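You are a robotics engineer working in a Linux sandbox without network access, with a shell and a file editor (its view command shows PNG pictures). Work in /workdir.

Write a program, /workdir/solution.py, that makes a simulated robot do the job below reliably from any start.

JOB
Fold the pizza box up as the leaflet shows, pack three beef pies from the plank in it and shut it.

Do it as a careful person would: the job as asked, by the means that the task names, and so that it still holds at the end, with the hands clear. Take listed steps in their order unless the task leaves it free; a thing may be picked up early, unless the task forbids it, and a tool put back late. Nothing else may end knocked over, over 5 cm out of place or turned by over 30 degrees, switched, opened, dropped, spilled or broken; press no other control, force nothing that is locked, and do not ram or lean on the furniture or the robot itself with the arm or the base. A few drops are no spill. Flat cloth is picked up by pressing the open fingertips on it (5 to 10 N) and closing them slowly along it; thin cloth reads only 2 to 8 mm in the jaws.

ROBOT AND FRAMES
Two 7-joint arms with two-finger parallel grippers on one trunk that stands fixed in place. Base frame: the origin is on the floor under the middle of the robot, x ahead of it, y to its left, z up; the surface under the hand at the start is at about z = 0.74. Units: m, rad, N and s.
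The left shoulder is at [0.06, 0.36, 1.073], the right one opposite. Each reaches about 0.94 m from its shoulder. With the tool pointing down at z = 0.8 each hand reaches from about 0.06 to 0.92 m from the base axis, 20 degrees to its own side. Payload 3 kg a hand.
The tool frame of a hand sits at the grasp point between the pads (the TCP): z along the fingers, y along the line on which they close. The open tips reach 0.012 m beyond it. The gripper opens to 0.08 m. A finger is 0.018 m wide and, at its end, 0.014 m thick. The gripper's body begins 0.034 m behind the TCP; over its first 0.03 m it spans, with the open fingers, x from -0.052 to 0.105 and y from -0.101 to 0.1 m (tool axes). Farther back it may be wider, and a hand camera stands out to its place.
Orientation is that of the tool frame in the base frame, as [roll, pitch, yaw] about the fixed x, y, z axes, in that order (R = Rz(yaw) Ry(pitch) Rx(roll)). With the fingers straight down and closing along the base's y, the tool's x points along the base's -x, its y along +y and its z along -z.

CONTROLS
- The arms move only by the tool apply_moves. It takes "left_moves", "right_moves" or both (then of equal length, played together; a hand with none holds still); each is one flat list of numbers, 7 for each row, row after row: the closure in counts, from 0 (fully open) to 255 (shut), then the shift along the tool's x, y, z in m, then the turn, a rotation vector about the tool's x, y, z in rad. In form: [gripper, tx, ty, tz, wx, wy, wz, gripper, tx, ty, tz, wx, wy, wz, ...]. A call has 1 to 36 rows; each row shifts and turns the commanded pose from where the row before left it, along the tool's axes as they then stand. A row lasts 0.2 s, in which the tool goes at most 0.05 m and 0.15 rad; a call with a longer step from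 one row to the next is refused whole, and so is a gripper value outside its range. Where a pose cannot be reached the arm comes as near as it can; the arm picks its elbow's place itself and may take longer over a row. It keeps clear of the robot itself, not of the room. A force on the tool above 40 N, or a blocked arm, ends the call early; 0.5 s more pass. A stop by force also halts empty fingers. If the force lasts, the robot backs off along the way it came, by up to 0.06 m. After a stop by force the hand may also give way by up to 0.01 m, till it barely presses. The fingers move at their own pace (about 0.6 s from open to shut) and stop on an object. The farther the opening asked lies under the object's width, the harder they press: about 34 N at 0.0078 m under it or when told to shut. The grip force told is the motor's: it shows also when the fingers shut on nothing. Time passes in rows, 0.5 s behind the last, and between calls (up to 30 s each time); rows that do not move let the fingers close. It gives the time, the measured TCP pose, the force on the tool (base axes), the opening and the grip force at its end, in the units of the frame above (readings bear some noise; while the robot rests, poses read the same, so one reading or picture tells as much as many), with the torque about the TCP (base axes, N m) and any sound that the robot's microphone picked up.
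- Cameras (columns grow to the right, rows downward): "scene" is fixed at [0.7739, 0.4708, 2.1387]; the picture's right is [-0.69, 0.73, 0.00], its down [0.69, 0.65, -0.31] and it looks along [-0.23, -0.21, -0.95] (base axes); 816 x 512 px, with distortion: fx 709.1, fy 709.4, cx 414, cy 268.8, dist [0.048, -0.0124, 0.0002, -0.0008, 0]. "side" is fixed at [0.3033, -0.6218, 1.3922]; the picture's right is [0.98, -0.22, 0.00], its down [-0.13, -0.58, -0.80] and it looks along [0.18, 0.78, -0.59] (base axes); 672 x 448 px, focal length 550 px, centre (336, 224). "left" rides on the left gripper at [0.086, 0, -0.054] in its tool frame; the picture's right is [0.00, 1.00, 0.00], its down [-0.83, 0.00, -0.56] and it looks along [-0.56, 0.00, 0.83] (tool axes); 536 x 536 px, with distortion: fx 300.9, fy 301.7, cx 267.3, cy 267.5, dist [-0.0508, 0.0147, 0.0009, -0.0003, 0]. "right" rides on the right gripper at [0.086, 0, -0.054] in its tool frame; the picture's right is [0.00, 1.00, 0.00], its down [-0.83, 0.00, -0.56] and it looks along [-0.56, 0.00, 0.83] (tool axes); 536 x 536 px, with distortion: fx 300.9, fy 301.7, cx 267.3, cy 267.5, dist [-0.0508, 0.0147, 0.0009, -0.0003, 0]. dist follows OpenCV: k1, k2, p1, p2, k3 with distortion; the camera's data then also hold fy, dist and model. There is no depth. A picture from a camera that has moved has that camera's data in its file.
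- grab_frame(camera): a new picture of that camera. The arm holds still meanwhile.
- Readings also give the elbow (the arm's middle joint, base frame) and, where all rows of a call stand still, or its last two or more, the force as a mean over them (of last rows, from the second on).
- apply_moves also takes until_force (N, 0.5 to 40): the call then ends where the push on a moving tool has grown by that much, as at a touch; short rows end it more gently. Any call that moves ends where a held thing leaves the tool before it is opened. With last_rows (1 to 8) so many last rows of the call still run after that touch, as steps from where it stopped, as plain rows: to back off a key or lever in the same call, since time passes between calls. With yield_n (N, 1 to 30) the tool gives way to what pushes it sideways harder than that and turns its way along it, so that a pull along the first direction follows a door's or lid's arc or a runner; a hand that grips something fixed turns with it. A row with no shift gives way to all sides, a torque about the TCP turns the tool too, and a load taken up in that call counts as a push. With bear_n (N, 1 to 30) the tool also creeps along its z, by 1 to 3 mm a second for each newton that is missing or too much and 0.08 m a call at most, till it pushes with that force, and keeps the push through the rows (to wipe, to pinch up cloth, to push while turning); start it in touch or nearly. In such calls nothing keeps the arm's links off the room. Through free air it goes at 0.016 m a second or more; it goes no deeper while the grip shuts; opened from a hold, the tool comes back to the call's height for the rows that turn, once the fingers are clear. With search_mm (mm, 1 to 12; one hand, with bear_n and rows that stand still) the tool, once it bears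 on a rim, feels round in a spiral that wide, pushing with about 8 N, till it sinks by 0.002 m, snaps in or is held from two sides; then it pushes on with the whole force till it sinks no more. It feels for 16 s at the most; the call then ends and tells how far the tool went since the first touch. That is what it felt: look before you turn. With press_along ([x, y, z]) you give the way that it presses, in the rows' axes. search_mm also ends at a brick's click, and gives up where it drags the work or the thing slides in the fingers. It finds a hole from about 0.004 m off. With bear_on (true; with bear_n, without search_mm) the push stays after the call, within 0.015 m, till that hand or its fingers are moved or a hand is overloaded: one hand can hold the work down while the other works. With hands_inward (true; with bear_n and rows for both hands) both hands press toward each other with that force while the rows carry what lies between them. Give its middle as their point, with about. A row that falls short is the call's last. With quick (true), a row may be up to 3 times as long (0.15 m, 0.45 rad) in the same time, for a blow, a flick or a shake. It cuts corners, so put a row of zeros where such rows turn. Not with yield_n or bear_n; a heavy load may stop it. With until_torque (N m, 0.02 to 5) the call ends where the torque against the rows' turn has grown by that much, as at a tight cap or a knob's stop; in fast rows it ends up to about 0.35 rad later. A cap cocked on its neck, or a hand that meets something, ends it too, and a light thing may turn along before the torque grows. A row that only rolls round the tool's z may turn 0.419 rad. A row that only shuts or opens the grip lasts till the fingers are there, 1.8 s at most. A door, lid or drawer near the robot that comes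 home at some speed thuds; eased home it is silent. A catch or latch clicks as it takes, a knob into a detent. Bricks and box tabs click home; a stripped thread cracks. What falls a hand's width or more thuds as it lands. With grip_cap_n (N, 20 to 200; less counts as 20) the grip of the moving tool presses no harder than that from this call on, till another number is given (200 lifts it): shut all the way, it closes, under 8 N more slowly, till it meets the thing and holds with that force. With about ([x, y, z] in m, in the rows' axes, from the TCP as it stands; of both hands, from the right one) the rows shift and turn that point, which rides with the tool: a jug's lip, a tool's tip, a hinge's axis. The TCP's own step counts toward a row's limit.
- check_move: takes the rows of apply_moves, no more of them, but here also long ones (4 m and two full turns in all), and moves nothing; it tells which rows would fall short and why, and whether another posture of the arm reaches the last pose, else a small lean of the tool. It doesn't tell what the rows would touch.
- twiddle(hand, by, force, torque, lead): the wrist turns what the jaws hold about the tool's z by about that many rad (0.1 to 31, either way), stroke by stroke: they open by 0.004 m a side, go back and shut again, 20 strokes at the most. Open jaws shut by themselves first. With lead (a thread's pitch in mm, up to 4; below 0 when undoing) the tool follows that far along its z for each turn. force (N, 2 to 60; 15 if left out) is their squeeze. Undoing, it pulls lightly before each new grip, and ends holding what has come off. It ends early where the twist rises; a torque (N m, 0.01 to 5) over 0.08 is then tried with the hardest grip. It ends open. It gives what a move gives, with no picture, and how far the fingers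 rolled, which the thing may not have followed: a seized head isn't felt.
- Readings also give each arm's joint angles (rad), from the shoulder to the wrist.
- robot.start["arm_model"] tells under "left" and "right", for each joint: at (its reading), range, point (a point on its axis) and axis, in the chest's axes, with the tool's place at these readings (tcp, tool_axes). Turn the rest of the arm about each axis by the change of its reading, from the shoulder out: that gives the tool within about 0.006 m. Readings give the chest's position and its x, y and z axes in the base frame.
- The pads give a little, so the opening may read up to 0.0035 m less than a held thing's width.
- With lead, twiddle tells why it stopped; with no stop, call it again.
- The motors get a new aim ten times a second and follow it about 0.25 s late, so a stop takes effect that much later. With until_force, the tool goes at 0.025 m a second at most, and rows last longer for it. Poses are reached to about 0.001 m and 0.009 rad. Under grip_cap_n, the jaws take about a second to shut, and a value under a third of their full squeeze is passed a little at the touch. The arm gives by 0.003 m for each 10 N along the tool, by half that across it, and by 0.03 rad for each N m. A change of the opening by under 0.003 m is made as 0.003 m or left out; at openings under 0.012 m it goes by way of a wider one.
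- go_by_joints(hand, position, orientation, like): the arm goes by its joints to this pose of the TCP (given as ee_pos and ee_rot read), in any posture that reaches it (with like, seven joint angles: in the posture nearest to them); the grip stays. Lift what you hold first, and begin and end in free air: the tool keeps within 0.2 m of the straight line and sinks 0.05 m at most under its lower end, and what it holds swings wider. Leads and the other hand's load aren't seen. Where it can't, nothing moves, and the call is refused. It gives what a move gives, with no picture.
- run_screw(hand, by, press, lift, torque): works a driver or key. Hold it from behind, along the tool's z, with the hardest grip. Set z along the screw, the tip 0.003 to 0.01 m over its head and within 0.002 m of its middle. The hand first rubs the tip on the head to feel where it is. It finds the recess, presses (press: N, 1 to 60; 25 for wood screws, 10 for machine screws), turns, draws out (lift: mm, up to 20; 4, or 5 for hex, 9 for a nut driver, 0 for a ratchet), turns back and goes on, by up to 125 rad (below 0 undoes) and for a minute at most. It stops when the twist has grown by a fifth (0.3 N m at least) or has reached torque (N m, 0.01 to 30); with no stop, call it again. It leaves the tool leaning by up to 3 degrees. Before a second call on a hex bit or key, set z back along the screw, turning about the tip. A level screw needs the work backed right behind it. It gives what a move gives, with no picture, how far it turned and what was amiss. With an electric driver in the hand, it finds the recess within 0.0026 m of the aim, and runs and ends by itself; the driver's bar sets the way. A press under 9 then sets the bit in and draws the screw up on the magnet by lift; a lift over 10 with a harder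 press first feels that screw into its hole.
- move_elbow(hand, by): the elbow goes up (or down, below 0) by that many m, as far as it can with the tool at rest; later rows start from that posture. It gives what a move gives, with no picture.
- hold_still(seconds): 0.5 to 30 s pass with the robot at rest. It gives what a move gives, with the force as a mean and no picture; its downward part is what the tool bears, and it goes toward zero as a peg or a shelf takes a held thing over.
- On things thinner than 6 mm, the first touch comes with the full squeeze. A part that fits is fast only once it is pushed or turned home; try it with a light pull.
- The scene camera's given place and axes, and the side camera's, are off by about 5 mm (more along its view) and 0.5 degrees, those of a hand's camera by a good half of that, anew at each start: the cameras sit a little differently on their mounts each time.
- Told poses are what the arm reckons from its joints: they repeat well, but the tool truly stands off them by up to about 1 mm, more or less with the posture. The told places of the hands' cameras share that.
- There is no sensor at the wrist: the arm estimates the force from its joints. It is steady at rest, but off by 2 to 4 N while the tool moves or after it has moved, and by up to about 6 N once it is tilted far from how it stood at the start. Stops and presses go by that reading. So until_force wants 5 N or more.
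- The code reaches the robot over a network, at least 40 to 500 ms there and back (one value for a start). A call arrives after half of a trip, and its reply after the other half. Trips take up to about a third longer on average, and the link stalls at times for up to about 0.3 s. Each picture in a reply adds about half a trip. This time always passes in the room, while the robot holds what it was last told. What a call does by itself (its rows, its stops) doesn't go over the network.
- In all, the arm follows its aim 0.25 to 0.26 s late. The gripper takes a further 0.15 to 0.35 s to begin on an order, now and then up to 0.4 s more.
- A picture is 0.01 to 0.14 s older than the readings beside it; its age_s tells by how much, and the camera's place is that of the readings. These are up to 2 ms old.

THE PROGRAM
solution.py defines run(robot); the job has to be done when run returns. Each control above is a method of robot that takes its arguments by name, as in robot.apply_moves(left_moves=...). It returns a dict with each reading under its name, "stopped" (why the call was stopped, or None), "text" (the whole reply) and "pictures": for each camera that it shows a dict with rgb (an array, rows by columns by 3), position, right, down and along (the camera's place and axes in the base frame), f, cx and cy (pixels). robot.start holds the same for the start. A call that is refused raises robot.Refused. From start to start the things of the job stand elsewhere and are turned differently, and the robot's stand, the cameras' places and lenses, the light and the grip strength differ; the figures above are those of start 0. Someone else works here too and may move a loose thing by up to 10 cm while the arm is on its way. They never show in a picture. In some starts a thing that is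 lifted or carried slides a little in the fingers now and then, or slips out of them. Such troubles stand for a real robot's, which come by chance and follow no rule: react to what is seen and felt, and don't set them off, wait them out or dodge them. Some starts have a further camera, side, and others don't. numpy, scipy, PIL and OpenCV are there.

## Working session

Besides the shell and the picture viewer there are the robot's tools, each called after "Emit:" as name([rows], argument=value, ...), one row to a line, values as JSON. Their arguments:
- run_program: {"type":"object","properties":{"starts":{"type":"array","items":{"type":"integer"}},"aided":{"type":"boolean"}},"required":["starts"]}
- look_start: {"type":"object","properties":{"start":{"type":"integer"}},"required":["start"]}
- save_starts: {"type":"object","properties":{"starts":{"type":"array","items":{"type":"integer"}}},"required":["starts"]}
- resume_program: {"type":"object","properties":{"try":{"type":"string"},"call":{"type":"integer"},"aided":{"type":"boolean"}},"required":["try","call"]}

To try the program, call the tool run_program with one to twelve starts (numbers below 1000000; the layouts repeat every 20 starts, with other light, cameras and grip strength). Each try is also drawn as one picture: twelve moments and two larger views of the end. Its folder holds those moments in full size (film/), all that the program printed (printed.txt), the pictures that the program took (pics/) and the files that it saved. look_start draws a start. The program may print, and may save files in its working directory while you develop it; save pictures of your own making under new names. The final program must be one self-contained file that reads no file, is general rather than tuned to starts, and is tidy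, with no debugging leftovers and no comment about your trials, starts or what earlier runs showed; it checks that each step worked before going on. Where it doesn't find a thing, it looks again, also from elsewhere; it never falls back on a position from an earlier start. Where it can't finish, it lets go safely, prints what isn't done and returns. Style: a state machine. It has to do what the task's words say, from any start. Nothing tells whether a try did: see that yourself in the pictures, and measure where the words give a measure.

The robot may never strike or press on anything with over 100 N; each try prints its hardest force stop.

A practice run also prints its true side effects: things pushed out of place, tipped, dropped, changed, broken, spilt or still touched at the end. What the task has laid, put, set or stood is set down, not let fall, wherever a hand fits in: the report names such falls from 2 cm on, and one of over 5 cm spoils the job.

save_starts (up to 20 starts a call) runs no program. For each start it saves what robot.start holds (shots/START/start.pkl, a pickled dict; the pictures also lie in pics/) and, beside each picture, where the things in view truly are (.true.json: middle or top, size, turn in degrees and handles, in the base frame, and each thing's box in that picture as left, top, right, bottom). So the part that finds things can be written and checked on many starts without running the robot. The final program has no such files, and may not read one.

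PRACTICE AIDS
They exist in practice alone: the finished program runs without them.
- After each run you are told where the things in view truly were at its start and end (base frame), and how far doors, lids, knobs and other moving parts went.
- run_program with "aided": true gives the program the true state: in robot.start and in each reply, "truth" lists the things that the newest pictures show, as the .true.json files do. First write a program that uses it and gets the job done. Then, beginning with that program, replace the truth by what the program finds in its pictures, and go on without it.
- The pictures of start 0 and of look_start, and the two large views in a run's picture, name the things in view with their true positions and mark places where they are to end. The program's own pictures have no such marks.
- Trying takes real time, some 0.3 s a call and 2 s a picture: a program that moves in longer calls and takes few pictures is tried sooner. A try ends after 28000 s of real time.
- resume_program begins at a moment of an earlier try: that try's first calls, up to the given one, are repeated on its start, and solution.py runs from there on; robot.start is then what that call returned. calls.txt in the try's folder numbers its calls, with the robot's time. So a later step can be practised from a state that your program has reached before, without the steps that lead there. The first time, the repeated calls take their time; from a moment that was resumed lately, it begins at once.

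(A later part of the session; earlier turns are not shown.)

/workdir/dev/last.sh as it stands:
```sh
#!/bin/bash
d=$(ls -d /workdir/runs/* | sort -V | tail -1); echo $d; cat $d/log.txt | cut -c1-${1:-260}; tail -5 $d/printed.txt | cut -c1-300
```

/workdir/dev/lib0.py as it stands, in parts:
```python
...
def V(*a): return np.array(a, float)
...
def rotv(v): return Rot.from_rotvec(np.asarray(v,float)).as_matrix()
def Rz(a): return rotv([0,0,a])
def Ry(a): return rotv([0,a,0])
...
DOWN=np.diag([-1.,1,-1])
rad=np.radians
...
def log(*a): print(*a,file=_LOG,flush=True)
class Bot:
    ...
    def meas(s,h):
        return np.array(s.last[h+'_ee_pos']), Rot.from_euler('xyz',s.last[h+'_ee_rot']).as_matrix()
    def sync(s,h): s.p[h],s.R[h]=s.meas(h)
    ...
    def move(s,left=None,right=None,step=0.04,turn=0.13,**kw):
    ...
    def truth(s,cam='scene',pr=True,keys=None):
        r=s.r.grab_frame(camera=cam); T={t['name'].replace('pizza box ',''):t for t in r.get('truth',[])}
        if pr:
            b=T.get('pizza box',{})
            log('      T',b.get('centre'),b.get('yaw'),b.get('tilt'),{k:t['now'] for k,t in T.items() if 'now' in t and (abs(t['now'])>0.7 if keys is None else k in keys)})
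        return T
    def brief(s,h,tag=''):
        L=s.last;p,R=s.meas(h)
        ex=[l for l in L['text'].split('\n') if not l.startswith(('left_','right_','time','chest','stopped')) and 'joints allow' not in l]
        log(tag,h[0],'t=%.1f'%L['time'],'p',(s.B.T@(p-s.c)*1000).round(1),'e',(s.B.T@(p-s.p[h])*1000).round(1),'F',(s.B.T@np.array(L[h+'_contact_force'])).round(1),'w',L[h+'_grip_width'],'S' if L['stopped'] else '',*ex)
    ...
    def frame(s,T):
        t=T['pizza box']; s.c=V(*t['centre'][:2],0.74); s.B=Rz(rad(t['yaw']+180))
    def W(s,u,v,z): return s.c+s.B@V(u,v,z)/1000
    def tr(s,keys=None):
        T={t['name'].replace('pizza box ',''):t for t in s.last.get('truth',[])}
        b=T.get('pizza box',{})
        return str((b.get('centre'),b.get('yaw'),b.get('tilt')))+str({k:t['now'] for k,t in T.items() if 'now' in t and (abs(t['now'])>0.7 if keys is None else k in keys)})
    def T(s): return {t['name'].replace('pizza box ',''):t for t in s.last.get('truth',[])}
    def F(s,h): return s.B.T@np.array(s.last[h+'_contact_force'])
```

Emit:
run_program(starts=[13], aided=true)

```text
start 13: the program ran to its end; ended at 64 s after 56 calls; force stops 0; side effects: pz box is still touched; picture: runs/008_start13/film.png
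truly, at the start (base frame, m): pizza box middle [0.462, -0.012, 0.741], turned -177.0 degrees; beef pie middle [0.536, 0.318, 0.766], turned -100.0 degrees; pizza box inside top [0.462, -0.014, 0.743], turned -177.0 degrees; beef pie middle [0.344, 0.354, 0.766], turned -20.0 degrees; beef pie middle [0.438, 0.324, 0.766], turned -60.0 degrees; plank middle [0.439, 0.33, 0.746], turned 80.0 degrees; pizza box right side middle [0.347, -0.018, 0.741], turned to 0.0 degrees (shut 90.0, open 0.0); pizza box back wall middle [0.468, -0.133, 0.741], turned to -0.0 degrees (shut 90.0, open 0.0); pizza box right back ear middle [0.353, -0.138, 0.741], turned to 0.0 degrees (shut 90.0, open 0.0); pizza box front wall middle [0.456, 0.108, 0.741], turned to -0.0 degrees (shut 90.0, open 0.0); pizza box right front ear middle [0.341, 0.104, 0.741], turned to -0.0 degrees (shut 90.0, open 0.0); pizza box left side middle [0.578, -0.007, 0.741], turned to 0.0 degrees (shut 90.0, open 0.0); pizza box wall top middle [0.455, 0.136, 0.741], turned to -0.0 degrees (shut 90.0, open 0.0); pizza box left back ear middle [0.584, -0.127, 0.741], turned to 0.0 degrees (shut 90.0, open 0.0); pizza box inner wall middle [0.453, 0.162, 0.741], turned to 0.0 degrees (shut 90.0, open 0.0); pizza box lid middle [0.474, -0.248, 0.741], turned to 0.0 degrees (shut 90.0, open 0.0)
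truly, at the end (base frame, m): pizza box middle [0.469, -0.011, 0.741], turned -178.0 degrees; beef pie middle [0.536, 0.318, 0.766], turned -100.0 degrees; pizza box inside top [0.469, -0.013, 0.743], turned -178.0 degrees; beef pie middle [0.344, 0.354, 0.766], turned -20.0 degrees; beef pie middle [0.438, 0.324, 0.766], turned -60.0 degrees; pizza box back wall middle [0.473, -0.132, 0.741], turned to 0.0 degrees (shut 90.0, open 0.0); pizza box right front ear middle [0.35, 0.108, 0.742], turned to 0.3 degrees (shut 90.0, open 0.0); pizza box right side middle [0.353, -0.014, 0.741], turned to 0.0 degrees (shut 90.0, open 0.0); pizza box right back ear middle [0.357, -0.135, 0.742], turned to 0.3 degrees (shut 90.0, open 0.0); pizza box left back ear middle [0.588, -0.128, 0.742], turned to 0.2 degrees (shut 90.0, open 0.0); pizza box left side middle [0.585, -0.008, 0.742], turned to 0.1 degrees (shut 90.0, open 0.0); pizza box front wall middle [0.466, 0.11, 0.742], turned to 0.1 degrees (shut 90.0, open 0.0); pizza box lid middle [0.476, -0.247, 0.741], turned to -0.0 degrees (shut 90.0, open 0.0); pizza box wall top middle [0.465, 0.137, 0.742], turned to 0.0 degrees (shut 90.0, open 0.0); pizza box inner wall middle [0.464, 0.164, 0.742], turned to 0.0 degrees (shut 90.0, open 0.0); pizza box right lid wing middle [0.37, -0.254, 0.741], turned to 0.0 degrees (shut 90.0, open 0.0)
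truly, parts that move: pizza box right side turns from 90 (shut) to 0 (open) degrees: 0 at the start, -0.1 to 14.1 on the way, 0 at the end; pizza box back wall turns from 90 (shut) to 0 (open) degrees: -0 at the start, -0.1 to 0.2 on the way, 0 at the end; pizza box right back ear turns from 90 (shut) to 0 (open) degrees: 0 at the start, 0 to 0.3 on the way, 0.3 at the end; pizza box front wall turns from 90 (shut) to 0 (open) degrees: -0 at the start, -0 to 0.1 on the way, 0.1 at the end; pizza box right front ear turns from 90 (shut) to 0 (open) degrees: -0 at the start, -0 to 0.3 on the way, 0.3 at the end; pizza box left side turns from 90 (shut) to 0 (open) degrees: 0 at the start, 0 to 0.1 on the way, 0.1 at the end; pizza box wall top turns from 90 (shut) to 0 (open) degrees: -0 at the start, -0 to -0 on the way, 0 at the end; pizza box left back ear turns from 90 (shut) to 0 (open) degrees: 0 at the start, 0 to 0.2 on the way, 0.2 at the end
```

```bash
/workdir/dev/last.sh
```

```text
/workdir/runs/008_start13
      T [0.462, -0.012, 0.741] -177.0 0 {}
hold r t=6.6 p [  0.2 -69.6  15.3] e [ 0.2  0.4 -1.7] F [-8.6 -5.6 29.7] w 0.0799 
closed
table l t=10.4 p [-159.6   69.6   12.2] e [0. 0. 0.] F [-1.9 -2.8 -0.5] w 0.0 S
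0.699999999999978
-140([0.463, -0.012, 0.741], -177.0, 0){'right side': 0.1} l t=12.2 p [-153.5   69.8   13. ] e [ 0.5 -0.2  0.3] F [-2.4 -1.5 -0.2] w 0.0 
-138([0.464, -0.012, 0.741], -177.0, 0){'right side': 0.1} l t=12.9 p [-152.2   70.6   12.9] e [-0.2  0.6  0.2] F [-5.8 -1.1  0.1] w 0.0 
-136([0.465, -0.011, 0.741], -177.0, 0){'right side': 0.1} l t=13.7 p [-151.    71.    12.9] e [-1.   1.   0.2] F [-7.7 -0.4  1.1] w 0.0 
-134([0.465, -0.011, 0.741], -178.0, 0){'right side': 0.0} l t=14.4 p [-149.8   71.3   12.8] e [-1.8  1.3  0.1] F [-10.3   1.1   1.4] w 0.0 
-132([0.466, -0.011, 0.741], -178.0, 0){'right side': 0.0} l t=15.2 p [-148.8   71.3   12.9] e [-2.8  1.3  0.2] F [-12.1   2.8   2.1] w 0.0 
1([0.466, -0.011, 0.741], -178.0, 0){'right side': 0.0} l t=15.9 p [-148.7   71.3   12.9] e [-2.7  1.3 -0.6] F [-11.9   2.9   2.1] w 0.0 
2([0.466, -0.011, 0.741], -178.0, 0){'right side': 0.2} l t=16.7 p [-148.6   71.4   13. ] e [-2.6  1.4 -1.3] F [-10.8   2.3  -0.2] w 0.0 
3([0.467, -0.011, 0.741], -178.0, 0){'right side': 1.3} l t=17.5 p [-148.2   71.8   14. ] e [-2.3  1.8 -1.1] F [-10.2   1.8  -1.3] w 0.0 
4([0.467, -0.011, 0.741], -178.0, 0){'right side': 2.1} l t=18.2 p [-148.2   71.7   14.5] e [-2.3  1.7 -1.4] F [-10.    2.5  -1. ] w 0.0 
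6([0.467, -0.011, 0.741], -178.0, 0){'right side': 3.1} l t=19.0 p [-148.    71.7   15.4] e [-2.3  1.7 -2.1] F [-9.5  1.5 -2. ] w 0.0 
8([0.467, -0.011, 0.741], -178.0, 0){'right side': 4.9} l t=19.8 p [-147.7   71.7   17.1] e [-2.1  1.7 -2. ] F [-10.    2.3  -2.6] w 0.0 
12([0.467, -0.011, 0.741], -178.0, 0){'right side': 8.9} l t=20.7 p [-147.    71.9   20.3] e [-1.9  1.9 -2. ] F [-9.9  1.6 -3.5] w 0.0 
20([0.467, -0.011, 0.741], -178.0, 0){'right side': 14.1} l t=22.1 p [-145.8   71.5   25.8] e [-2.2  1.5 -2.6] F [-7.6 -0.1 -5. ] w 0.0 
      T [0.467, -0.011, 0.741] -178.0 0 {'right side': 14.1}
off([0.467, -0.011, 0.741], -178.0, 0){'right side': 0.1} l t=22.9 p [-152.4   70.7   28.7] e [1.1 0.7 0.3] F [-1.7 -2.1 -1.7] w 0.0 
pad
table l t=26.8 p [-104.3   70.7   14.9] e [0. 0. 0.] F [-1.5 -1.3  0.8] w 0.0797 S
1.3230073332273768
-140([0.467, -0.011, 0.741], -178.0, 0){'right side': 0.1} l t=28.5 p [-100.6   70.9   15.2] e [ 0.1  0.2 -0.2] F [-3.4 -0.2  0.9] w 0.0799 
-138([0.467, -0.011, 0.741], -178.0, 0){'right side': 0.1} l t=29.3 p [-100.3   70.6   15.2] e [-1.6 -0.  -0.2] F [-7.9 -1.3  0.9] w 0.0799 
-136([0.467, -0.011, 0.741], -178.0, 0){'right side': 0.1} l t=30.1 p [-100.1   71.    15. ] e [-3.4  0.3 -0.4] F [-10.5  -0.6   1.9] w 0.0799 
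-134([0.469, -0.011, 0.741], -178.0, 0){'right side': 0.0} l t=30.8 p [-98.5  71.6  15. ] e [-3.8  0.9 -0.4] F [-13.7   1.5   2.7] w 0.0799 
1([0.469, -0.011, 0.741], -178.0, 0){'right side': 0.1} l t=31.6 p [-98.4  71.7  15.2] e [-3.7  1.  -1. ] F [-11.5   1.8   0.2] w 0.0799 
2([0.469, -0.011, 0.741], -178.0, 0){'right side': 1.3} l t=32.3 p [-98.3  71.5  16.1] e [-3.6  0.8 -0.9] F [-11.5   1.6  -1. ] w 0.0799 
3([0.469, -0.011, 0.741], -178.0, 0){'right side': 1.3} l t=33.1 p [-98.3  71.5  16.1] e [-3.6  0.8 -1.7] F [-11.3   2.   -0.8] w 0.0799 
4([0.469, -0.011, 0.741], -178.0, 0){'right side': 2.3} l t=33.9 p [-98.3  71.7  16.9] e [-3.7  1.  -1.7] F [-11.2   1.6  -1.3] w 0.0799 
6([0.469, -0.011, 0.741], -178.0, 0){'right side': 4.2} l t=34.6 p [-97.7  71.7  18.6] e [-3.2  1.  -1.6] F [-10.7   1.1  -1.5] w 0.0799 
8([0.469, -0.011, 0.741], -178.0, 0){'right side': 6.0} l t=35.4 p [-97.5  71.8  19.9] e [-3.2  1.2 -1.9] F [-10.4   1.   -1.7] w 0.0799 
12([0.469, -0.011, 0.741], -178.0, 0){'right side': 9.5} l t=36.4 p [-96.8  71.9  23. ] e [-3.1  1.2 -2. ] F [-9.8  1.  -2.9] w 0.0799 
20([0.469, -0.011, 0.741], -178.0, 0){'right side': 0.3} l t=37.7 p [-91.9  71.6  31.3] e [0.3 1.  0.2] F [-0.4 -2.2 -0.9] w 0.0797 
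      T [0.469, -0.011, 0.741] -178.0 0 {}
off([0.469, -0.011, 0.741], -178.0, 0){'right side': 0.3} l t=38.6 p [-101.3   70.5   31.6] e [ 0.8 -0.2  0.5] F [-1.3 -1.9 -1.3] w 0.0797 
xface
table l t=43.8 p [-143.2   70.7   80. ] e [ 9.8  0.9 72. ] F [-1.8 -0.9 -0.2] w 0.0 
-3.5000000000000036
-140([0.469, -0.011, 0.741], -178.0, 0){'right side': 0.3} l t=45.7 p [-142.1   69.6   80.4] e [ 6.9 -0.2 71.9] F [-2.5 -0.8  0. ] w 0.0 
-138([0.469, -0.011, 0.741], -178.0, 0){'right side': 0.3} l t=46.4 p [-142.1   69.6   80.5] e [ 4.9 -0.2 72. ] F [-2.5 -0.8  0. ] w 0.0 
-136([0.469, -0.011, 0.741], -178.0, 0){'right side': 0.3} l t=47.2 p [-142.1   69.6   80.4] e [ 2.9 -0.2 71.9] F [-2.5 -0.8  0. ] w 0.0 
-134([0.469, -0.011, 0.741], -178.0, 0){'right side': 0.3} l t=47.9 p [-142.1   69.6   80.4] e [ 0.9 -0.2 71.9] F [-2.4 -0.8  0. ] w 0.0 
-132([0.469, -0.011, 0.741], -178.0, 0){'right side': 0.3} l t=48.7 p [-142.1   69.6   80.4] e [-1.1 -0.2 71.9] F [-2.5 -0.8  0. ] w 0.0 
-130([0.469, -0.011, 0.741], -178.0, 0){'right side': 0.3} l t=49.5 p [-142.1   69.6   80.4] e [-3.1 -0.2 71.9] F [-2.4 -0.8  0. ] w 0.0 
1([0.469, -0.011, 0.741], -178.0, 0){'right side': 0.3} l t=50.4 p [-142.1   69.6   80.4] e [-5.1 -0.2 71.1] F [-2.5 -0.8  0. ] w 0.0 
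2([0.469, -0.011, 0.741], -178.0, 0){'right side': 0.3} l t=52.8 p [-141.9   69.8   82. ] e [-4.9 -0.  71.9] F [-2.3 -3.2 -2.2] w 0.0 
STOP stopped in row 1 (left hand): the arm was blocked; the commanded pose is now the measured one
3([0.469, -0.011, 0.741], -178.0, 0){'right side': 0.3} l t=54.5 p [-141.    70.    80.7] e [0. 0. 0.] F [-2.  -2.3 -1.1] w 0.0 S the left forearm leant on something, up to 20 N stops so far: 1
4([0.469, -0.011, 0.742], -178.0, 0){'right side': -0.1} l t=62.1 p [-137.2   70.    15.1] e [-0.3  0.2  3.4] F [-5.9  3.2 11.8] w 0.0  stops so far: 1
6([0.469, -0.011, 0.742], -178.0, 0){'right side': -0.1} l t=62.9 p [-137.2   69.9   15.2] e [-0.4  0.1  1.9] F [-5.1  2.7  8.9] w 0.0  stops so far: 1
```

```bash
cd /workdir/dev; cat > e5.py <<'E'
def run(robot):
    b=Bot(robot); b.frame(b.truth()); W=b.W; B=b.B
    Rr=B@Rz(rad(90))@DOWN
    Rl=B@Rz(rad(-90))@DOWN
    b.move(right=(W(0,-70,100),Rr,0),left=(W(-130,250,200),Rl,255))
    b.move(right=(W(0,-70,17),)); b.move(right=[(None,)]*8,bear_n=32,bear_on=True); b.brief('right','hold')
    for name,s,key in(('closed',-1,'right side'),('pad',1,'left side')):
        log(name)
        b.frame(b.T()); B=b.B
        if name=='closed': R,g,off=Rl,255,-s*0.014
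        else: R,g,off=B@Ry(rad(3*s))@Rz(rad(-90))@DOWN,0,s*0.04
        off=V(0,off*np.sign((B.T@R)[0,1]),0.012)
        P=lambda u,v,z: W(s*u,v,z)-R@off
        Q=lambda: B.T@(b.meas('left')[0]+R@off-b.c)*1000*V(s,1,1)
        v=60
        b.move(left=[(P(144,v,80),R,g),(P(144,v,5),)]);
        b.move(left=(P(144,v,-4),),until_force=6,step=0.002); b.brief('left','table')
        z0=Q()[2]+0.3; log(z0)
        b.move(left=(P(141,v,z0),))
        ax=[float(x) for x in R.T@B@V(-s,0,0)]
        b.move(left=[(None,)]*5,bear_n=15,press_along=ax); b.brief('left','press'+b.tr([key])); log(Q())
        L=Q()[0]-91.5+3
        def arc(a0,a1,**kw):
            p=b.p['left']; d=lambda a:B@V(s*np.cos(rad(a)),0,np.sin(rad(a)))*0.047
            b.move(left=[(p+d(a)-d(a0),) for a in np.linspace(a0,a1,int(abs(a1-a0)/2)+1)[1:]],**kw)
        for a in range(0,50,10):
            arc(a,a+10,bear_n=15,press_along=ax); b.brief('left',str(a+10)+b.tr([key])); log(Q())
            if b.T()[key]['now']<3: break
        b.truth('left')
        b.sync('left')
        b.move(left=(b.p['left']+b.B@V(s*0.02,0,0.0),)); b.brief('left','off'+b.tr([key]))
        b.r.hold_still(seconds=3);b.last=b.r.hold_still(seconds=0.5); b.brief('left','later'+b.tr([key]))
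        b.move(left=(b.p['left']+b.B@V(0,0,0.05),))
    b.truth('side')
E
cat lib0.py e5.py > ../solution.py
```

```text
(no output)
```

Emit:
run_program(starts=[13], aided=true)

```text
start 13: the program crashed; ended at 4 s after 4 calls; force stops 0; side effects: none; picture: runs/009_start13/film.png
truly, at the start (base frame, m): pizza box middle [0.462, -0.012, 0.741], turned -177.0 degrees; beef pie middle [0.536, 0.318, 0.766], turned -100.0 degrees; pizza box inside top [0.462, -0.014, 0.743], turned -177.0 degrees; beef pie middle [0.344, 0.354, 0.766], turned -20.0 degrees; beef pie middle [0.438, 0.324, 0.766], turned -60.0 degrees; plank middle [0.439, 0.33, 0.746], turned 80.0 degrees; pizza box right side middle [0.347, -0.018, 0.741], turned to 0.0 degrees (shut 90.0, open 0.0); pizza box back wall middle [0.468, -0.133, 0.741], turned to -0.0 degrees (shut 90.0, open 0.0); pizza box right back ear middle [0.353, -0.138, 0.741], turned to 0.0 degrees (shut 90.0, open 0.0); pizza box front wall middle [0.456, 0.108, 0.741], turned to -0.0 degrees (shut 90.0, open 0.0); pizza box right front ear middle [0.341, 0.104, 0.741], turned to -0.0 degrees (shut 90.0, open 0.0); pizza box left side middle [0.578, -0.007, 0.741], turned to 0.0 degrees (shut 90.0, open 0.0); pizza box wall top middle [0.455, 0.136, 0.741], turned to -0.0 degrees (shut 90.0, open 0.0); pizza box left back ear middle [0.584, -0.127, 0.741], turned to 0.0 degrees (shut 90.0, open 0.0); pizza box inner wall middle [0.453, 0.162, 0.741], turned to 0.0 degrees (shut 90.0, open 0.0); pizza box lid middle [0.474, -0.248, 0.741], turned to 0.0 degrees (shut 90.0, open 0.0)
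truly, at the end (base frame, m): pizza box middle [0.462, -0.012, 0.741], turned -177.0 degrees; beef pie middle [0.536, 0.318, 0.766], turned -100.0 degrees; pizza box inside top [0.462, -0.014, 0.743], turned -177.0 degrees; beef pie middle [0.344, 0.354, 0.766], turned -20.0 degrees; beef pie middle [0.438, 0.324, 0.766], turned -60.0 degrees; pizza box back wall middle [0.468, -0.133, 0.741], turned to -0.0 degrees (shut 90.0, open 0.0); pizza box right back ear middle [0.353, -0.138, 0.741], turned to 0.0 degrees (shut 90.0, open 0.0); pizza box left back ear middle [0.584, -0.127, 0.741], turned to 0.0 degrees (shut 90.0, open 0.0); pizza box right side middle [0.347, -0.018, 0.741], turned to 0.0 degrees (shut 90.0, open 0.0); pizza box left side middle [0.578, -0.007, 0.741], turned to 0.0 degrees (shut 90.0, open 0.0); pizza box lid middle [0.474, -0.248, 0.741], turned to 0.0 degrees (shut 90.0, open 0.0); pizza box front wall middle [0.456, 0.108, 0.741], turned to -0.0 degrees (shut 90.0, open 0.0); pizza box right lid wing middle [0.369, -0.257, 0.741], turned to 0.0 degrees (shut 90.0, open 0.0); pizza box left lid wing middle [0.58, -0.246, 0.741], turned to 0.0 degrees (shut 90.0, open 0.0); pizza box wall top middle [0.455, 0.136, 0.741], turned to -0.0 degrees (shut 90.0, open 0.0); pizza box right front ear middle [0.341, 0.104, 0.741], turned to -0.0 degrees (shut 90.0, open 0.0)
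truly, parts that move: pizza box right side turns from 90 (shut) to 0 (open) degrees: 0 at the start, 0 to 0 on the way, 0 at the end; pizza box back wall turns from 90 (shut) to 0 (open) degrees: -0 at the start, -0 to -0 on the way, -0 at the end; pizza box right back ear turns from 90 (shut) to 0 (open) degrees: 0 at the start, 0 to 0 on the way, 0 at the end; pizza box front wall turns from 90 (shut) to 0 (open) degrees: -0 at the start, -0 to -0 on the way, -0 at the end; pizza box right front ear turns from 90 (shut) to 0 (open) degrees: -0 at the start, -0 to -0 on the way, -0 at the end; pizza box left side turns from 90 (shut) to 0 (open) degrees: 0 at the start, 0 to 0 on the way, 0 at the end; pizza box wall top turns from 90 (shut) to 0 (open) degrees: -0 at the start, -0 to -0 on the way, -0 at the end; pizza box left back ear turns from 90 (shut) to 0 (open) degrees: 0 at the start, 0 to 0 on the way, 0 at the end
Traceback (most recent call last):
  File "solution.py", line 94, in run
    b.move(right=(W(0,-70,17),)); b.move(right=[(None,)]*8,bear_n=32,bear_on=True); b.brief('right','hold')
                                  ~~~~~~^^^^^^^^^^^^^^^^^^^^^^^^^^^^^^^^^^^^^^^^^^
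  File "solution.py", line 53, in move
    s.last=s.r.apply_moves(**args,**kw)
           ~~~~~~~~~~~~~~~^^^^^^^^^^^^^
Refused: 32 is not a number from 1 to 30
```

```bash
/workdir/dev/last.sh
```

```text
/workdir/runs/009_start13
      T [0.462, -0.012, 0.741] -177.0 0 {}
           ~~~~~~~~~~~~^^
Refused: 32 is not a number from 1 to 30
```

```bash
cd /workdir/dev; sed -i 's/bear_n=32/bear_n=30/' e5.py; cat lib0.py e5.py > ../solution.py
```

```text
(no output)
```

Emit:
run_program(starts=[13], aided=true)

```text
start 13: the program ran to its end; ended at 35 s after 25 calls; force stops 2, the hardest at 40 N; side effects: pz box is still touched; picture: runs/010_start13/film.png
truly, at the start (base frame, m): pizza box middle [0.462, -0.012, 0.741], turned -177.0 degrees; beef pie middle [0.536, 0.318, 0.766], turned -100.0 degrees; pizza box inside top [0.462, -0.014, 0.743], turned -177.0 degrees; beef pie middle [0.344, 0.354, 0.766], turned -20.0 degrees; beef pie middle [0.438, 0.324, 0.766], turned -60.0 degrees; plank middle [0.439, 0.33, 0.746], turned 80.0 degrees; pizza box right side middle [0.347, -0.018, 0.741], turned to 0.0 degrees (shut 90.0, open 0.0); pizza box back wall middle [0.468, -0.133, 0.741], turned to -0.0 degrees (shut 90.0, open 0.0); pizza box right back ear middle [0.353, -0.138, 0.741], turned to 0.0 degrees (shut 90.0, open 0.0); pizza box front wall middle [0.456, 0.108, 0.741], turned to -0.0 degrees (shut 90.0, open 0.0); pizza box right front ear middle [0.341, 0.104, 0.741], turned to -0.0 degrees (shut 90.0, open 0.0); pizza box left side middle [0.578, -0.007, 0.741], turned to 0.0 degrees (shut 90.0, open 0.0); pizza box wall top middle [0.455, 0.136, 0.741], turned to -0.0 degrees (shut 90.0, open 0.0);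 pizza box left back ear middle [0.584, -0.127, 0.741], turned to 0.0 degrees (shut 90.0, open 0.0); pizza box inner wall middle [0.453, 0.162, 0.741], turned to 0.0 degrees (shut 90.0, open 0.0); pizza box lid middle [0.474, -0.248, 0.741], turned to 0.0 degrees (shut 90.0, open 0.0)
truly, at the end (base frame, m): pizza box middle [0.447, -0.023, 0.741], turned -174.0 degrees; beef pie middle [0.536, 0.318, 0.766], turned -100.0 degrees; pizza box inside top [0.447, -0.025, 0.743], turned -174.0 degrees; beef pie middle [0.344, 0.354, 0.766], turned -20.0 degrees; beef pie middle [0.438, 0.324, 0.766], turned -60.0 degrees; pizza box back wall middle [0.459, -0.143, 0.741], turned to 0.0 degrees (shut 90.0, open 0.0); pizza box left side middle [0.562, -0.011, 0.741], turned to 0.0 degrees (shut 90.0, open 0.0); pizza box left front ear middle [0.55, 0.11, 0.742], turned to 0.0 degrees (shut 90.0, open 0.0); pizza box left back ear middle [0.574, -0.131, 0.742], turned to 0.2 degrees (shut 90.0, open 0.0); pizza box front wall middle [0.435, 0.097, 0.742], turned to 0.1 degrees (shut 90.0, open 0.0); pizza box right back ear middle [0.344, -0.154, 0.742], turned to 0.1 degrees (shut 90.0, open 0.0); pizza box right side middle [0.332, -0.034, 0.742], turned to 0.6 degrees (shut 90.0, open 0.0); pizza box wall top middle [0.432, 0.125, 0.742], turned to 0.0 degrees (shut 90.0, open 0.0); pizza box inner wall middle [0.43, 0.151, 0.742], turned to 0.0 degrees (shut 90.0, open 0.0); pizza box lid middle [0.47, -0.258, 0.741], turned to -0.0 degrees (shut 90.0, open 0.0); pizza box left lid wing middle [0.576, -0.251, 0.742], turned to 0.0 degrees (shut 90.0, open 0.0)
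truly, parts that move: pizza box right side turns from 90 (shut) to 0 (open) degrees: 0 at the start, 0 to 0.7 on the way, 0.6 at the end; pizza box back wall turns from 90 (shut) to 0 (open) degrees: -0 at the start, -0 to 0.1 on the way, 0 at the end; pizza box right back ear turns from 90 (shut) to 0 (open) degrees: 0 at the start, 0 to 0.1 on the way, 0.1 at the end; pizza box front wall turns from 90 (shut) to 0 (open) degrees: -0 at the start, -0 to 0.1 on the way, 0.1 at the end; pizza box right front ear turns from 90 (shut) to 0 (open) degrees: -0 at the start, -0 to 0.1 on the way, 0.1 at the end; pizza box left side turns from 90 (shut) to 0 (open) degrees: 0 at the start, 0 to 0.1 on the way, 0 at the end; pizza box wall top turns from 90 (shut) to 0 (open) degrees: -0 at the start, -0 to -0 on the way, 0 at the end; pizza box left back ear turns from 90 (shut) to 0 (open) degrees: 0 at the start, 0 to 0.2 on the way, 0.2 at the end
```

```bash
/workdir/dev/last.sh
```

```text
/workdir/runs/010_start13
      T [0.462, -0.012, 0.741] -177.0 0 {}
hold r t=6.6 p [  0.2 -69.6  15.3] e [ 0.2  0.4 -1.7] F [-8.6 -5.6 29.7] w 0.0799 
closed
STOP stopped in row 5 (left hand): the force on the tool passed its limit at 40 N (the readings are from after the stop); the commanded pose is now the measured one
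table l t=10.3 p [-158.1   59.5   12. ] e [0. 0. 0.] F [-3.  -1.3 -0.3] w 0.0096 S stops so far: 1, the hardest at 40 N
0.3
STOP stopped in row 5 (left hand): the force on the tool passed its limit at 40 N (the readings are from after the stop); the commanded pose is now the measured one
press([0.472, -0.015, 0.741], -178.0, 0){'right side': 0.2} l t=12.7 p [-146.7   59.7   12.6] e [0. 0. 0.] F [-2.6 -0.9 -0.5] w 0.0 S stops so far: 2, the hardest at 40 N
[132.6787  59.6583   0.6   ]
10([0.476, -0.015, 0.741], -179.0, 0){'right side': 0.7} l t=14.3 p [-133.9   59.3   20.5] e [12.1 -0.4 -0.3] F [-2.1 -1.1 -0.9] w 0.0  stops so far: 2, the hardest at 40 N
[119.8806  59.288    8.5   ]
      T [0.476, -0.015, 0.741] -179.0 0 {}
off([0.476, -0.015, 0.741], -179.0, 0){'right side': 0.6} l t=15.1 p [-153.    59.8   20.4] e [ 0.9  0.5 -0.1] F [-2.1  0.7 -0.8] w 0.0  stops so far: 2, the hardest at 40 N
later([0.476, -0.015, 0.741], -179.0, 0){'right side': 0.6} l t=19.7 p [-153.8   59.8   19.9] e [ 0.1  0.5 -0.6] F [-2.4  0.4 -0.1] w 0.0  stops so far: 2, the hardest at 40 N
pad
table l t=24.7 p [105.   60.1  14.7] e [0. 0. 0.] F [-2.3 -2.2 -0.7] w 0.0799 S stops so far: 2, the hardest at 40 N
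0.9230073332273989
press([0.452, -0.022, 0.742], -175.0, 0){'left side': -0.0} l t=27.0 p [71.6 60.  15.2] e [-30.1  -0.    0.2] F [-1.3 -1.9 -1. ] w 0.0799  stops so far: 2, the hardest at 40 N
[110.8745  59.9603   1.123 ]
10([0.447, -0.023, 0.741], -174.0, 0){'left side': -0.0} l t=28.6 p [41.6 59.9 22.9] e [-59.4  -0.1  -0.3] F [-1.9 -0.5 -0.6] w 0.0799  stops so far: 2, the hardest at 40 N
[80.8686 59.8839  8.823 ]
      T [0.447, -0.023, 0.741] -174.0 0 {}
off([0.447, -0.023, 0.741], -174.0, 0){'left side': 0.0} l t=29.4 p [61.1 59.8 22.7] e [-0.5 -0.  -0.2] F [-2.4 -2.3 -1.1] w 0.0799  stops so far: 2, the hardest at 40 N
later([0.447, -0.023, 0.741], -174.0, 0){'left side': 0.0} l t=34.0 p [61.5 60.5 22.8] e [-0.1  0.7 -0.1] F [-2.6 -1.9 -1.3] w 0.0799  stops so far: 2, the hardest at 40 N
      T [0.447, -0.023, 0.741] -174.0 0 {}
```

```bash
cd /workdir/dev; python3 - <<'E'
s=open('e5.py').read()
s=s.replace("R,g,off=Rl,255,-s*0.014","R,g,off=Rl,230,-s*0.018").replace("Rl,255))","Rl,230))")
s=s.replace("        z0=Q()[2]+0.3; log(z0)\n","        z0=Q()[2]+0.3; log(z0)\n        if b.F('right')[2]<20: b.sync('right'); b.move(right=[(None,)]*8,bear_n=30,bear_on=True); b.brief('right','rehold')\n")
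s=s.replace("(('closed',-1,'right side'),('pad',1,'left side'))","(('pad',1,'left side'),('closed',-1,'right side'))")
s=s.replace("        b.r.hold_still(seconds=3);b.last=b.r.hold_still(seconds=0.5);","        b.last=b.r.hold_still(seconds=2);")
open('e5.py','w').write(s)
E
cat lib0.py e5.py > ../solution.py
```

```text
(no output)
```

Emit:
run_program(starts=[13], aided=true)

```text
start 13: the program ran to its end; ended at 46 s after 32 calls; force stops 1, the hardest at 40 N; side effects: pz box is still touched; picture: runs/011_start13/film.png
truly, at the start (base frame, m): pizza box middle [0.462, -0.012, 0.741], turned -177.0 degrees; beef pie middle [0.536, 0.318, 0.766], turned -100.0 degrees; pizza box inside top [0.462, -0.014, 0.743], turned -177.0 degrees; beef pie middle [0.344, 0.354, 0.766], turned -20.0 degrees; beef pie middle [0.438, 0.324, 0.766], turned -60.0 degrees; plank middle [0.439, 0.33, 0.746], turned 80.0 degrees; pizza box right side middle [0.347, -0.018, 0.741], turned to 0.0 degrees (shut 90.0, open 0.0); pizza box back wall middle [0.468, -0.133, 0.741], turned to -0.0 degrees (shut 90.0, open 0.0); pizza box right back ear middle [0.353, -0.138, 0.741], turned to 0.0 degrees (shut 90.0, open 0.0); pizza box front wall middle [0.456, 0.108, 0.741], turned to -0.0 degrees (shut 90.0, open 0.0); pizza box right front ear middle [0.341, 0.104, 0.741], turned to -0.0 degrees (shut 90.0, open 0.0); pizza box left side middle [0.578, -0.007, 0.741], turned to 0.0 degrees (shut 90.0, open 0.0); pizza box wall top middle [0.455, 0.136, 0.741], turned to -0.0 degrees (shut 90.0, open 0.0); pizza box left back ear middle [0.584, -0.127, 0.741], turned to 0.0 degrees (shut 90.0, open 0.0); pizza box inner wall middle [0.453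, 0.162, 0.741], turned to 0.0 degrees (shut 90.0, open 0.0); pizza box lid middle [0.474, -0.248, 0.741], turned to 0.0 degrees (shut 90.0, open 0.0)
truly, at the end (base frame, m): pizza box middle [0.469, -0.01, 0.741], turned -177.0 degrees; beef pie middle [0.536, 0.318, 0.766], turned -100.0 degrees; pizza box inside top [0.469, -0.011, 0.743], turned -177.0 degrees; beef pie middle [0.344, 0.354, 0.766], turned -20.0 degrees; beef pie middle [0.438, 0.324, 0.766], turned -60.0 degrees; pizza box back wall middle [0.475, -0.13, 0.742], turned to 0.3 degrees (shut 90.0, open 0.0); pizza box right side middle [0.355, -0.015, 0.749], turned to 19.1 degrees (shut 90.0, open 0.0); pizza box right front ear middle [0.349, 0.107, 0.749], turned to -0.0 degrees (shut 90.0, open 0.0); pizza box right back ear middle [0.361, -0.135, 0.749], turned to 0.2 degrees (shut 90.0, open 0.0); pizza box left back ear middle [0.59, -0.124, 0.745], turned to 0.1 degrees (shut 90.0, open 0.0); pizza box left side middle [0.584, -0.004, 0.745], turned to 8.2 degrees (shut 90.0, open 0.0); pizza box lid middle [0.48, -0.246, 0.742], turned to -0.3 degrees (shut 90.0, open 0.0); pizza box front wall middle [0.463, 0.111, 0.742], turned to 0.1 degrees (shut 90.0, open 0.0); pizza box right lid wing middle [0.374, -0.254, 0.742], turned to -0.0 degrees (shut 90.0, open 0.0); pizza box left lid wing middle [0.586, -0.244, 0.742], turned to -0.0 degrees (shut 90.0, open 0.0); pizza box wall top middle [0.462, 0.138, 0.742], turned to 0.0 degrees (shut 90.0, open 0.0)
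truly, parts that move: pizza box right side turns from 90 (shut) to 0 (open) degrees: 0 at the start, 0 to 47.7 on the way, 19.1 at the end; pizza box back wall turns from 90 (shut) to 0 (open) degrees: -0 at the start, -0 to 0.3 on the way, 0.3 at the end; pizza box right back ear turns from 90 (shut) to 0 (open) degrees: 0 at the start, 0 to 0.2 on the way, 0.2 at the end; pizza box front wall turns from 90 (shut) to 0 (open) degrees: -0 at the start, -0 to 0.1 on the way, 0.1 at the end; pizza box right front ear turns from 90 (shut) to 0 (open) degrees: -0 at the start, -0 to -0 on the way, -0 at the end; pizza box left side turns from 90 (shut) to 0 (open) degrees: 0 at the start, 0 to 21.5 on the way, 8.2 at the end; pizza box wall top turns from 90 (shut) to 0 (open) degrees: -0 at the start, -0 to -0 on the way, 0 at the end; pizza box left back ear turns from 90 (shut) to 0 (open) degrees: 0 at the start, 0 to 0.2 on the way, 0.1 at the end
```

```bash
/workdir/dev/last.sh
```

```text
/workdir/runs/011_start13
      T [0.462, -0.012, 0.741] -177.0 0 {}
hold r t=6.6 p [  0.2 -69.6  15.3] e [ 0.2  0.4 -1.7] F [-8.6 -5.7 29.7] w 0.0799 
pad
table l t=11.1 p [104.5  59.2  14.2] e [0. 0. 0.] F [-3.  -2.  -0.5] w 0.0799 S
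0.42300733322734285
press([0.46, -0.011, 0.741], -176.0, 0){'left side': 2.2} l t=13.7 p [95.  63.5 16.2] e [-6.7  3.5  1.7] F [13.2  2.8 -1.4] w 0.0802 
[134.2715  63.5175   2.123 ]
10([0.459, -0.011, 0.741], -176.0, 0){'left side': 10.7} l t=15.2 p [92.8 64.2 23.1] e [-8.2  4.2  0.4] F [12.6  4.6 -3.5] w 0.0802 
[132.1059  64.2318   9.023 ]
20([0.459, -0.011, 0.741], -175.0, 0){'left side': 21.5} l t=16.8 p [89.9 64.3 31.7] e [-9.   4.3  1.1] F [12.4  4.4 -1.9] w 0.0802 
[129.2047  64.2837  17.623 ]
30([0.46, -0.011, 0.741], -176.0, 0){'left side': 8.2} l t=18.3 p [77.3 60.5 37.7] e [-18.1   0.5  -0.3] F [-2.3 -2.6 -1.1] w 0.0799 
[116.5914  60.5387  23.623 ]
40([0.461, -0.011, 0.741], -176.0, 0){'left side': 8.2} l t=19.9 p [42.8 60.1 44.5] e [-47.9   0.1  -0.2] F [-3.3 -0.8 -1.8] w 0.0799 
[82.1234 60.1421 30.423 ]
50([0.461, -0.011, 0.741], -176.0, 0){'left side': 8.2} l t=21.4 p [ 7.8 60.5 49.9] e [-77.1   0.5  -0.6] F [-1.7 -2.1 -1.5] w 0.0799 
[47.0929 60.4759 35.823 ]
      T [0.461, -0.011, 0.741] -176.0 0 {'left side': 8.2}
off([0.461, -0.011, 0.741], -176.0, 0){'left side': 8.2} l t=22.3 p [27.  60.7 49.9] e [-0.8  0.2  0. ] F [-2.3 -2.2 -0.9] w 0.0799 
later([0.461, -0.01, 0.741], -176.0, 0){'left side': 8.2} l t=24.8 p [27.2 60.9 50. ] e [-0.6  0.4  0.1] F [-2.3 -2.1 -0.9] w 0.0799 
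closed
STOP stopped in row 5 (left hand): the force on the tool passed its limit at 40 N (the readings are from after the stop); the commanded pose is now the measured one
table l t=29.3 p [-162.4   60.1   12.1] e [0. 0. 0.] F [-2.8 -1.1  1. ] w 0.0084 S stops so far: 1, the hardest at 40 N
0.399999999999989
rehold r t=31.5 p [  1.2 -69.5  15.1] e [ 0.6  0.3 -0.3] F [-7.9 -5.9 29.4] w 0.0799  stops so far: 1, the hardest at 40 N
press([0.465, -0.01, 0.741], -176.0, 0){'right side': 0.1} l t=33.8 p [-153.5   61.6   12.2] e [ 5.5  1.2 -0.2] F [-11.    0.6   3. ] w 0.0072  stops so far: 1, the hardest at 40 N
[135.4827  61.242    0.2   ]
10([0.467, -0.01, 0.741], -177.0, 0){'right side': 7.0} l t=35.3 p [-149.7   62.6   18. ] e [ 8.6  2.3 -2.6] F [-11.    1.8  -1.6] w 0.0072  stops so far: 1, the hardest at 40 N
[131.701   62.2808   6.    ]
20([0.468, -0.01, 0.741], -177.0, 0){'right side': 15.8} l t=36.9 p [-146.3   63.    25.4] e [ 9.9  2.6 -3.1] F [-12.3   1.7  -4.2] w 0.007  stops so far: 1, the hardest at 40 N
[128.2674  62.6421  13.4   ]
30([0.469, -0.01, 0.741], -177.0, 0){'right side': 26.2} l t=38.5 p [-142.8   63.    33.4] e [ 9.9  2.7 -2.5] F [-13.7   2.9  -2.5] w 0.0067  stops so far: 1, the hardest at 40 N
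[124.755   62.6972  21.4   ]
40([0.469, -0.01, 0.741], -177.0, 0){'right side': 36.0} l t=40.0 p [-138.6   62.9   40.7] e [ 9.4  2.6 -1.9] F [-12.6   5.   -0.5] w 0.007  stops so far: 1, the hardest at 40 N
[120.6511  62.6108  28.7   ]
50([0.469, -0.01, 0.741], -177.0, 0){'right side': 47.7} l t=41.6 p [-132.1   62.5   48. ] e [10.1  2.2 -0.4] F [-10.7   4.    1.5] w 0.0072  stops so far: 1, the hardest at 40 N
[114.0671  62.1504  36.    ]
      T [0.469, -0.01, 0.741] -177.0 0 {'right side': 47.7, 'left side': 8.2}
off([0.469, -0.01, 0.741], -177.0, 0){'right side': 19.1} l t=42.4 p [-148.7   60.1   48.3] e [ 3.4 -2.3  0.3] F [-2.9 -1.  -0.2] w 0.0086  stops so far: 1, the hardest at 40 N
later([0.469, -0.01, 0.741], -177.0, 0){'right side': 19.1} l t=45.0 p [-148.9   60.3   48.1] e [ 3.2 -2.1  0.1] F [-3.  -0.9 -0.1] w 0.0086  stops so far: 1, the hardest at 40 N
      T [0.469, -0.01, 0.741] -177.0 0 {'right side': 19.1, 'left side': 8.2}
```

```bash
cd /workdir/dev; cat >> lib0.py <<'E'
    def free(s,left=None,right=None,**kw):
        ok=s.move(left=left,right=right,**kw)
        for h,w in(('left',left),('right',right)):
            if w is None: continue
            p,R=s.meas(h); e=np.linalg.norm(p-s.p[h]); er=Rot.from_matrix(R.T@s.R[h]).magnitude()
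            if e>0.0015 or er>0.015:
                if e>0.008: log('   resync',h,(s.B.T@(p-s.p[h])*1000).round(1),round(er,3),[l for l in s.last['text'].split('\n') if not l.startswith(('left_','right_','time','chest')) and 'joints allow' not in l])
                s.sync(h)
        return ok
    def frame2(s):
        T=s.T(); t=T['pizza box']; c=V(*t['centre'][:2],0.74); th=rad(t['yaw']+180)
        ref={'left side':(91.5,0),'right side':(-91.5,0),'back wall':(0,-96.5),'front wall':(0,96.5)}
        A=[(0,0)];P=[c[:2]]
        for k,q in ref.items():
            if k in T: A.append(q);P.append(T[k]['pivot'][:2])
        if abs(T.get('back wall',{}).get('now',9))<1:
            for k,q in{'lid':(0,-144.8),'left lid wing':(87.1,-236.3),'right lid wing':(-87.1,-236.3),'lid flap':(0,-328)}.items():
                if k in T and abs(T.get('lid',{}).get('now',9))<1: A.append(q);P.append(T[k]['pivot'][:2])
        A=np.array(A)/1000;P=np.array(P)
        if len(A)>2:
            a=A-A.mean(0);p=P-P.mean(0); th=np.arctan2((a[:,0]*p[:,1]-a[:,1]*p[:,0]).sum(),(a*p).sum())
        s.B=Rz(th); s.c=V(*(P.mean(0)-s.B[:2,:2]@A.mean(0)),0.74)
    def loc(s,p): return s.B.T@(p-s.c)*1000
    def ori(s,yaw,lean=(0,0)):
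        "tool down, turned by yaw; its top leans by lean=(toward +u, toward +v) degrees"
        return s.B@rotv(rad(V(-lean[1],lean[0],0)))@Rz(rad(yaw))@DOWN
    def hold(s,h,u,v,R,g=0,n=28):
        s.free(**{h:[(s.W(u,v,90),R,g),(s.W(u,v,19),)]})
        s.move(**{h:[(None,)]*7},bear_n=n,bear_on=True); s.brief(h,'hold'+s.tr([]))
    def unhold(s,h,z=90):
        s.sync(h); s.move(**{h:(s.p[h]+V(0,0,0.015),)},step=0.008); s.sync(h)
        p=s.p[h].copy(); p[2]=0.74+z/1000; s.free(**{h:(p,)})

def lift(b,h,H,o,L,key,yaw,kind='pad',top=45,n=15):
    "H hinge point (u,v), o outward"
    b.frame2(); o=V(*o,0);H=V(*H,1.5);Z=V(0,0,1)
    R=b.ori(yaw,3*o[:2] if kind=='pad' else (0,0)); d=R.T@b.B@o
    if kind=='pad': g=0; off=V(0,0.04*np.sign(d[1]),0.012)
    elif kind=='x': g=200; off=V(-0.009*np.sign(d[0]),0,0.012)
    else: g=230; off=V(0,-0.018*np.sign(d[1]),0.012)
    P=lambda x,z: b.W(*(H+o*x+Z*(z-1.5)))-R@off
    def Q():
        q=b.loc(b.meas(h)[0]+R@off); return V((q-H)@o,q[2]).round(1)
    b.free(**{h:[(P(L-12,70),R,g),(P(L-12,7),)]})
    b.move(**{h:(P(L-12,-2),)},until_force=6,step=0.002); z0=Q()[1]-2.4; log('card',Q())
    b.move(**{h:[(P(L-12,z0+6),),(P(L+4,z0+6),),(P(L+4,z0),)]},step=0.008); log('down',Q())
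    dz=z0-Q()[1]
    b.move(**{h:(P(L+2,z0+dz),)}); log('near',Q())
    ax=[float(x) for x in -R.T@b.B@o]
    b.move(**{h:[(None,)]*4},bear_n=n,press_along=ax); b.brief(h,'press'+b.tr([key])+str(Q()))
    p=b.p[h]; D=lambda a:b.B@(o*np.cos(rad(a))+Z*np.sin(rad(a)))*L/1000
    b.move(**{h:[(p+D(a)-D(0),) for a in np.linspace(0,top,7)[1:]]},bear_n=n,press_along=ax); b.brief(h,'lift'+b.tr([key])+str(Q()))
    b.sync(h); b.move(**{h:(b.p[h]+b.B@o*0.03,)},step=0.015); b.sync(h); log('  rest',b.tr([key]))
    return R,off,g
def push(b,h,H,o,L,key,R,off,g,a0,a1,pen=2.5):
    b.frame2(); o=V(*o,0);H=V(*H,1.5);Z=V(0,0,1)
    P=lambda x,z: b.W(*(H+o*x+Z*(z-1.5)))-R@off
    def C(a):
        s,c=np.sin(rad(a)),np.cos(rad(a))
        if a<90:
            z=1.5+L*s-1.5*c; x=L*c+1.5*s
            return x-pen, max(2.0,z-np.interp(a,[0,20,60],[6,8,11]))
        r=L-11; return r*c+1.5*s-pen, 1.5+r*s-1.5*c
    x,z=C(a0)
    b.free(**{h:[(P(L+12,z+20),R,g),(P(x+pen+4,z),)]})
    A=list(np.arange(a0,a1,5))+[a1]
    for part in(A[:len(A)//3],A[len(A)//3:2*len(A)//3],A[2*len(A)//3:]):
        b.move(**{h:[(P(*C(a)),) for a in part]}); b.brief(h,'push %.0f'%part[-1]+b.tr([key]))
    x,z=C(a1)
    b.free(**{h:[(P(18,z+3),),(P(18,80),)]},step=0.012); log('  rest',b.tr([key]))
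E
cat > e6.py <<'E'
def run(robot):
    b=Bot(robot); b.frame(b.truth()); W=b.W
    b.free(right=(W(0,-70,100),b.ori(90),0),left=(W(0,250,200),b.ori(-90),0))
    b.hold('right',0,-70,b.ori(90))
    for s,key in((1,'left side'),(-1,'right side')):
        r=lift(b,'left',(s*91.5,60),(s,0),47.5,key,-90)
        a0=b.T()[key]['now']
        if a0<5: continue
        push(b,'left',(s*91.5,60),(s,0),47.5,key,*r,a0,115); b.brief('right')
    b.free(left=(W(0,130,110),)); b.truth('left'); b.truth('side')
E
cat lib0.py e6.py > ../solution.py
```

```text
(no output)
```

Emit:
run_program(starts=[13], aided=true)

```text
start 13: the program ran to its end; ended at 28 s after 21 calls; force stops 0; side effects: pz box is still touched; picture: runs/012_start13/film.png
truly, at the start (base frame, m): pizza box middle [0.462, -0.012, 0.741], turned -177.0 degrees; beef pie middle [0.536, 0.318, 0.766], turned -100.0 degrees; pizza box inside top [0.462, -0.014, 0.743], turned -177.0 degrees; beef pie middle [0.344, 0.354, 0.766], turned -20.0 degrees; beef pie middle [0.438, 0.324, 0.766], turned -60.0 degrees; plank middle [0.439, 0.33, 0.746], turned 80.0 degrees; pizza box right side middle [0.347, -0.018, 0.741], turned to 0.0 degrees (shut 90.0, open 0.0); pizza box back wall middle [0.468, -0.133, 0.741], turned to -0.0 degrees (shut 90.0, open 0.0); pizza box right back ear middle [0.353, -0.138, 0.741], turned to 0.0 degrees (shut 90.0, open 0.0); pizza box front wall middle [0.456, 0.108, 0.741], turned to -0.0 degrees (shut 90.0, open 0.0); pizza box right front ear middle [0.341, 0.104, 0.741], turned to -0.0 degrees (shut 90.0, open 0.0); pizza box left side middle [0.578, -0.007, 0.741], turned to 0.0 degrees (shut 90.0, open 0.0); pizza box wall top middle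 [0.455, 0.136, 0.741], turned to -0.0 degrees (shut 90.0, open 0.0); pizza box left back ear middle [0.584, -0.127, 0.741], turned to 0.0 degrees (shut 90.0, open 0.0); pizza box inner wall middle [0.453, 0.162, 0.741], turned to 0.0 degrees (shut 90.0, open 0.0); pizza box lid middle [0.474, -0.248, 0.741], turned to 0.0 degrees (shut 90.0, open 0.0)
truly, at the end (base frame, m): pizza box middle [0.466, -0.011, 0.741], turned -177.0 degrees; beef pie middle [0.536, 0.318, 0.766], turned -100.0 degrees; pizza box inside top [0.466, -0.012, 0.743], turned -177.0 degrees; beef pie middle [0.344, 0.354, 0.766], turned -20.0 degrees; beef pie middle [0.438, 0.324, 0.766], turned -60.0 degrees; pizza box back wall middle [0.472, -0.131, 0.742], turned to 0.3 degrees (shut 90.0, open 0.0); pizza box front wall middle [0.46, 0.11, 0.742], turned to 0.1 degrees (shut 90.0, open 0.0); pizza box wall top middle [0.459, 0.137, 0.742], turned to -0.0 degrees (shut 90.0, open 0.0); pizza box inner wall middle [0.457, 0.164, 0.742], turned to -0.0 degrees (shut 90.0, open 0.0); pizza box left back ear middle [0.587, -0.125, 0.743], turned to 0.2 degrees (shut 90.0, open 0.0); pizza box right back ear middle [0.357, -0.136, 0.742], turned to 0.3 degrees (shut 90.0, open 0.0); pizza box left side middle [0.582, -0.005, 0.743], turned to 3.6 degrees (shut 90.0, open 0.0); pizza box right side middle [0.351, -0.016, 0.741], turned to 0.1 degrees (shut 90.0, open 0.0); pizza box right front ear middle [0.345, 0.106, 0.742], turned to 0.0 degrees (shut 90.0, open 0.0); pizza box left front ear middle [0.575, 0.117, 0.743], turned to 0.0 degrees (shut 90.0, open 0.0); pizza box lid middle [0.478, -0.247, 0.742], turned to -0.3 degrees (shut 90.0, open 0.0)
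truly, parts that move: pizza box right side turns from 90 (shut) to 0 (open) degrees: 0 at the start, 0 to 0.1 on the way, 0.1 at the end; pizza box back wall turns from 90 (shut) to 0 (open) degrees: -0 at the start, -0 to 0.3 on the way, 0.3 at the end; pizza box right back ear turns from 90 (shut) to 0 (open) degrees: 0 at the start, 0 to 0.3 on the way, 0.3 at the end; pizza box front wall turns from 90 (shut) to 0 (open) degrees: -0 at the start, -0 to 0.1 on the way, 0.1 at the end; pizza box right front ear turns from 90 (shut) to 0 (open) degrees: -0 at the start, -0 to -0 on the way, 0 at the end; pizza box left side turns from 90 (shut) to 0 (open) degrees: 0 at the start, 0 to 3.6 on the way, 3.6 at the end; pizza box wall top turns from 90 (shut) to 0 (open) degrees: -0 at the start, -0 to -0 on the way, -0 at the end; pizza box left back ear turns from 90 (shut) to 0 (open) degrees: 0 at the start, 0 to 0.2 on the way, 0.2 at the end
```

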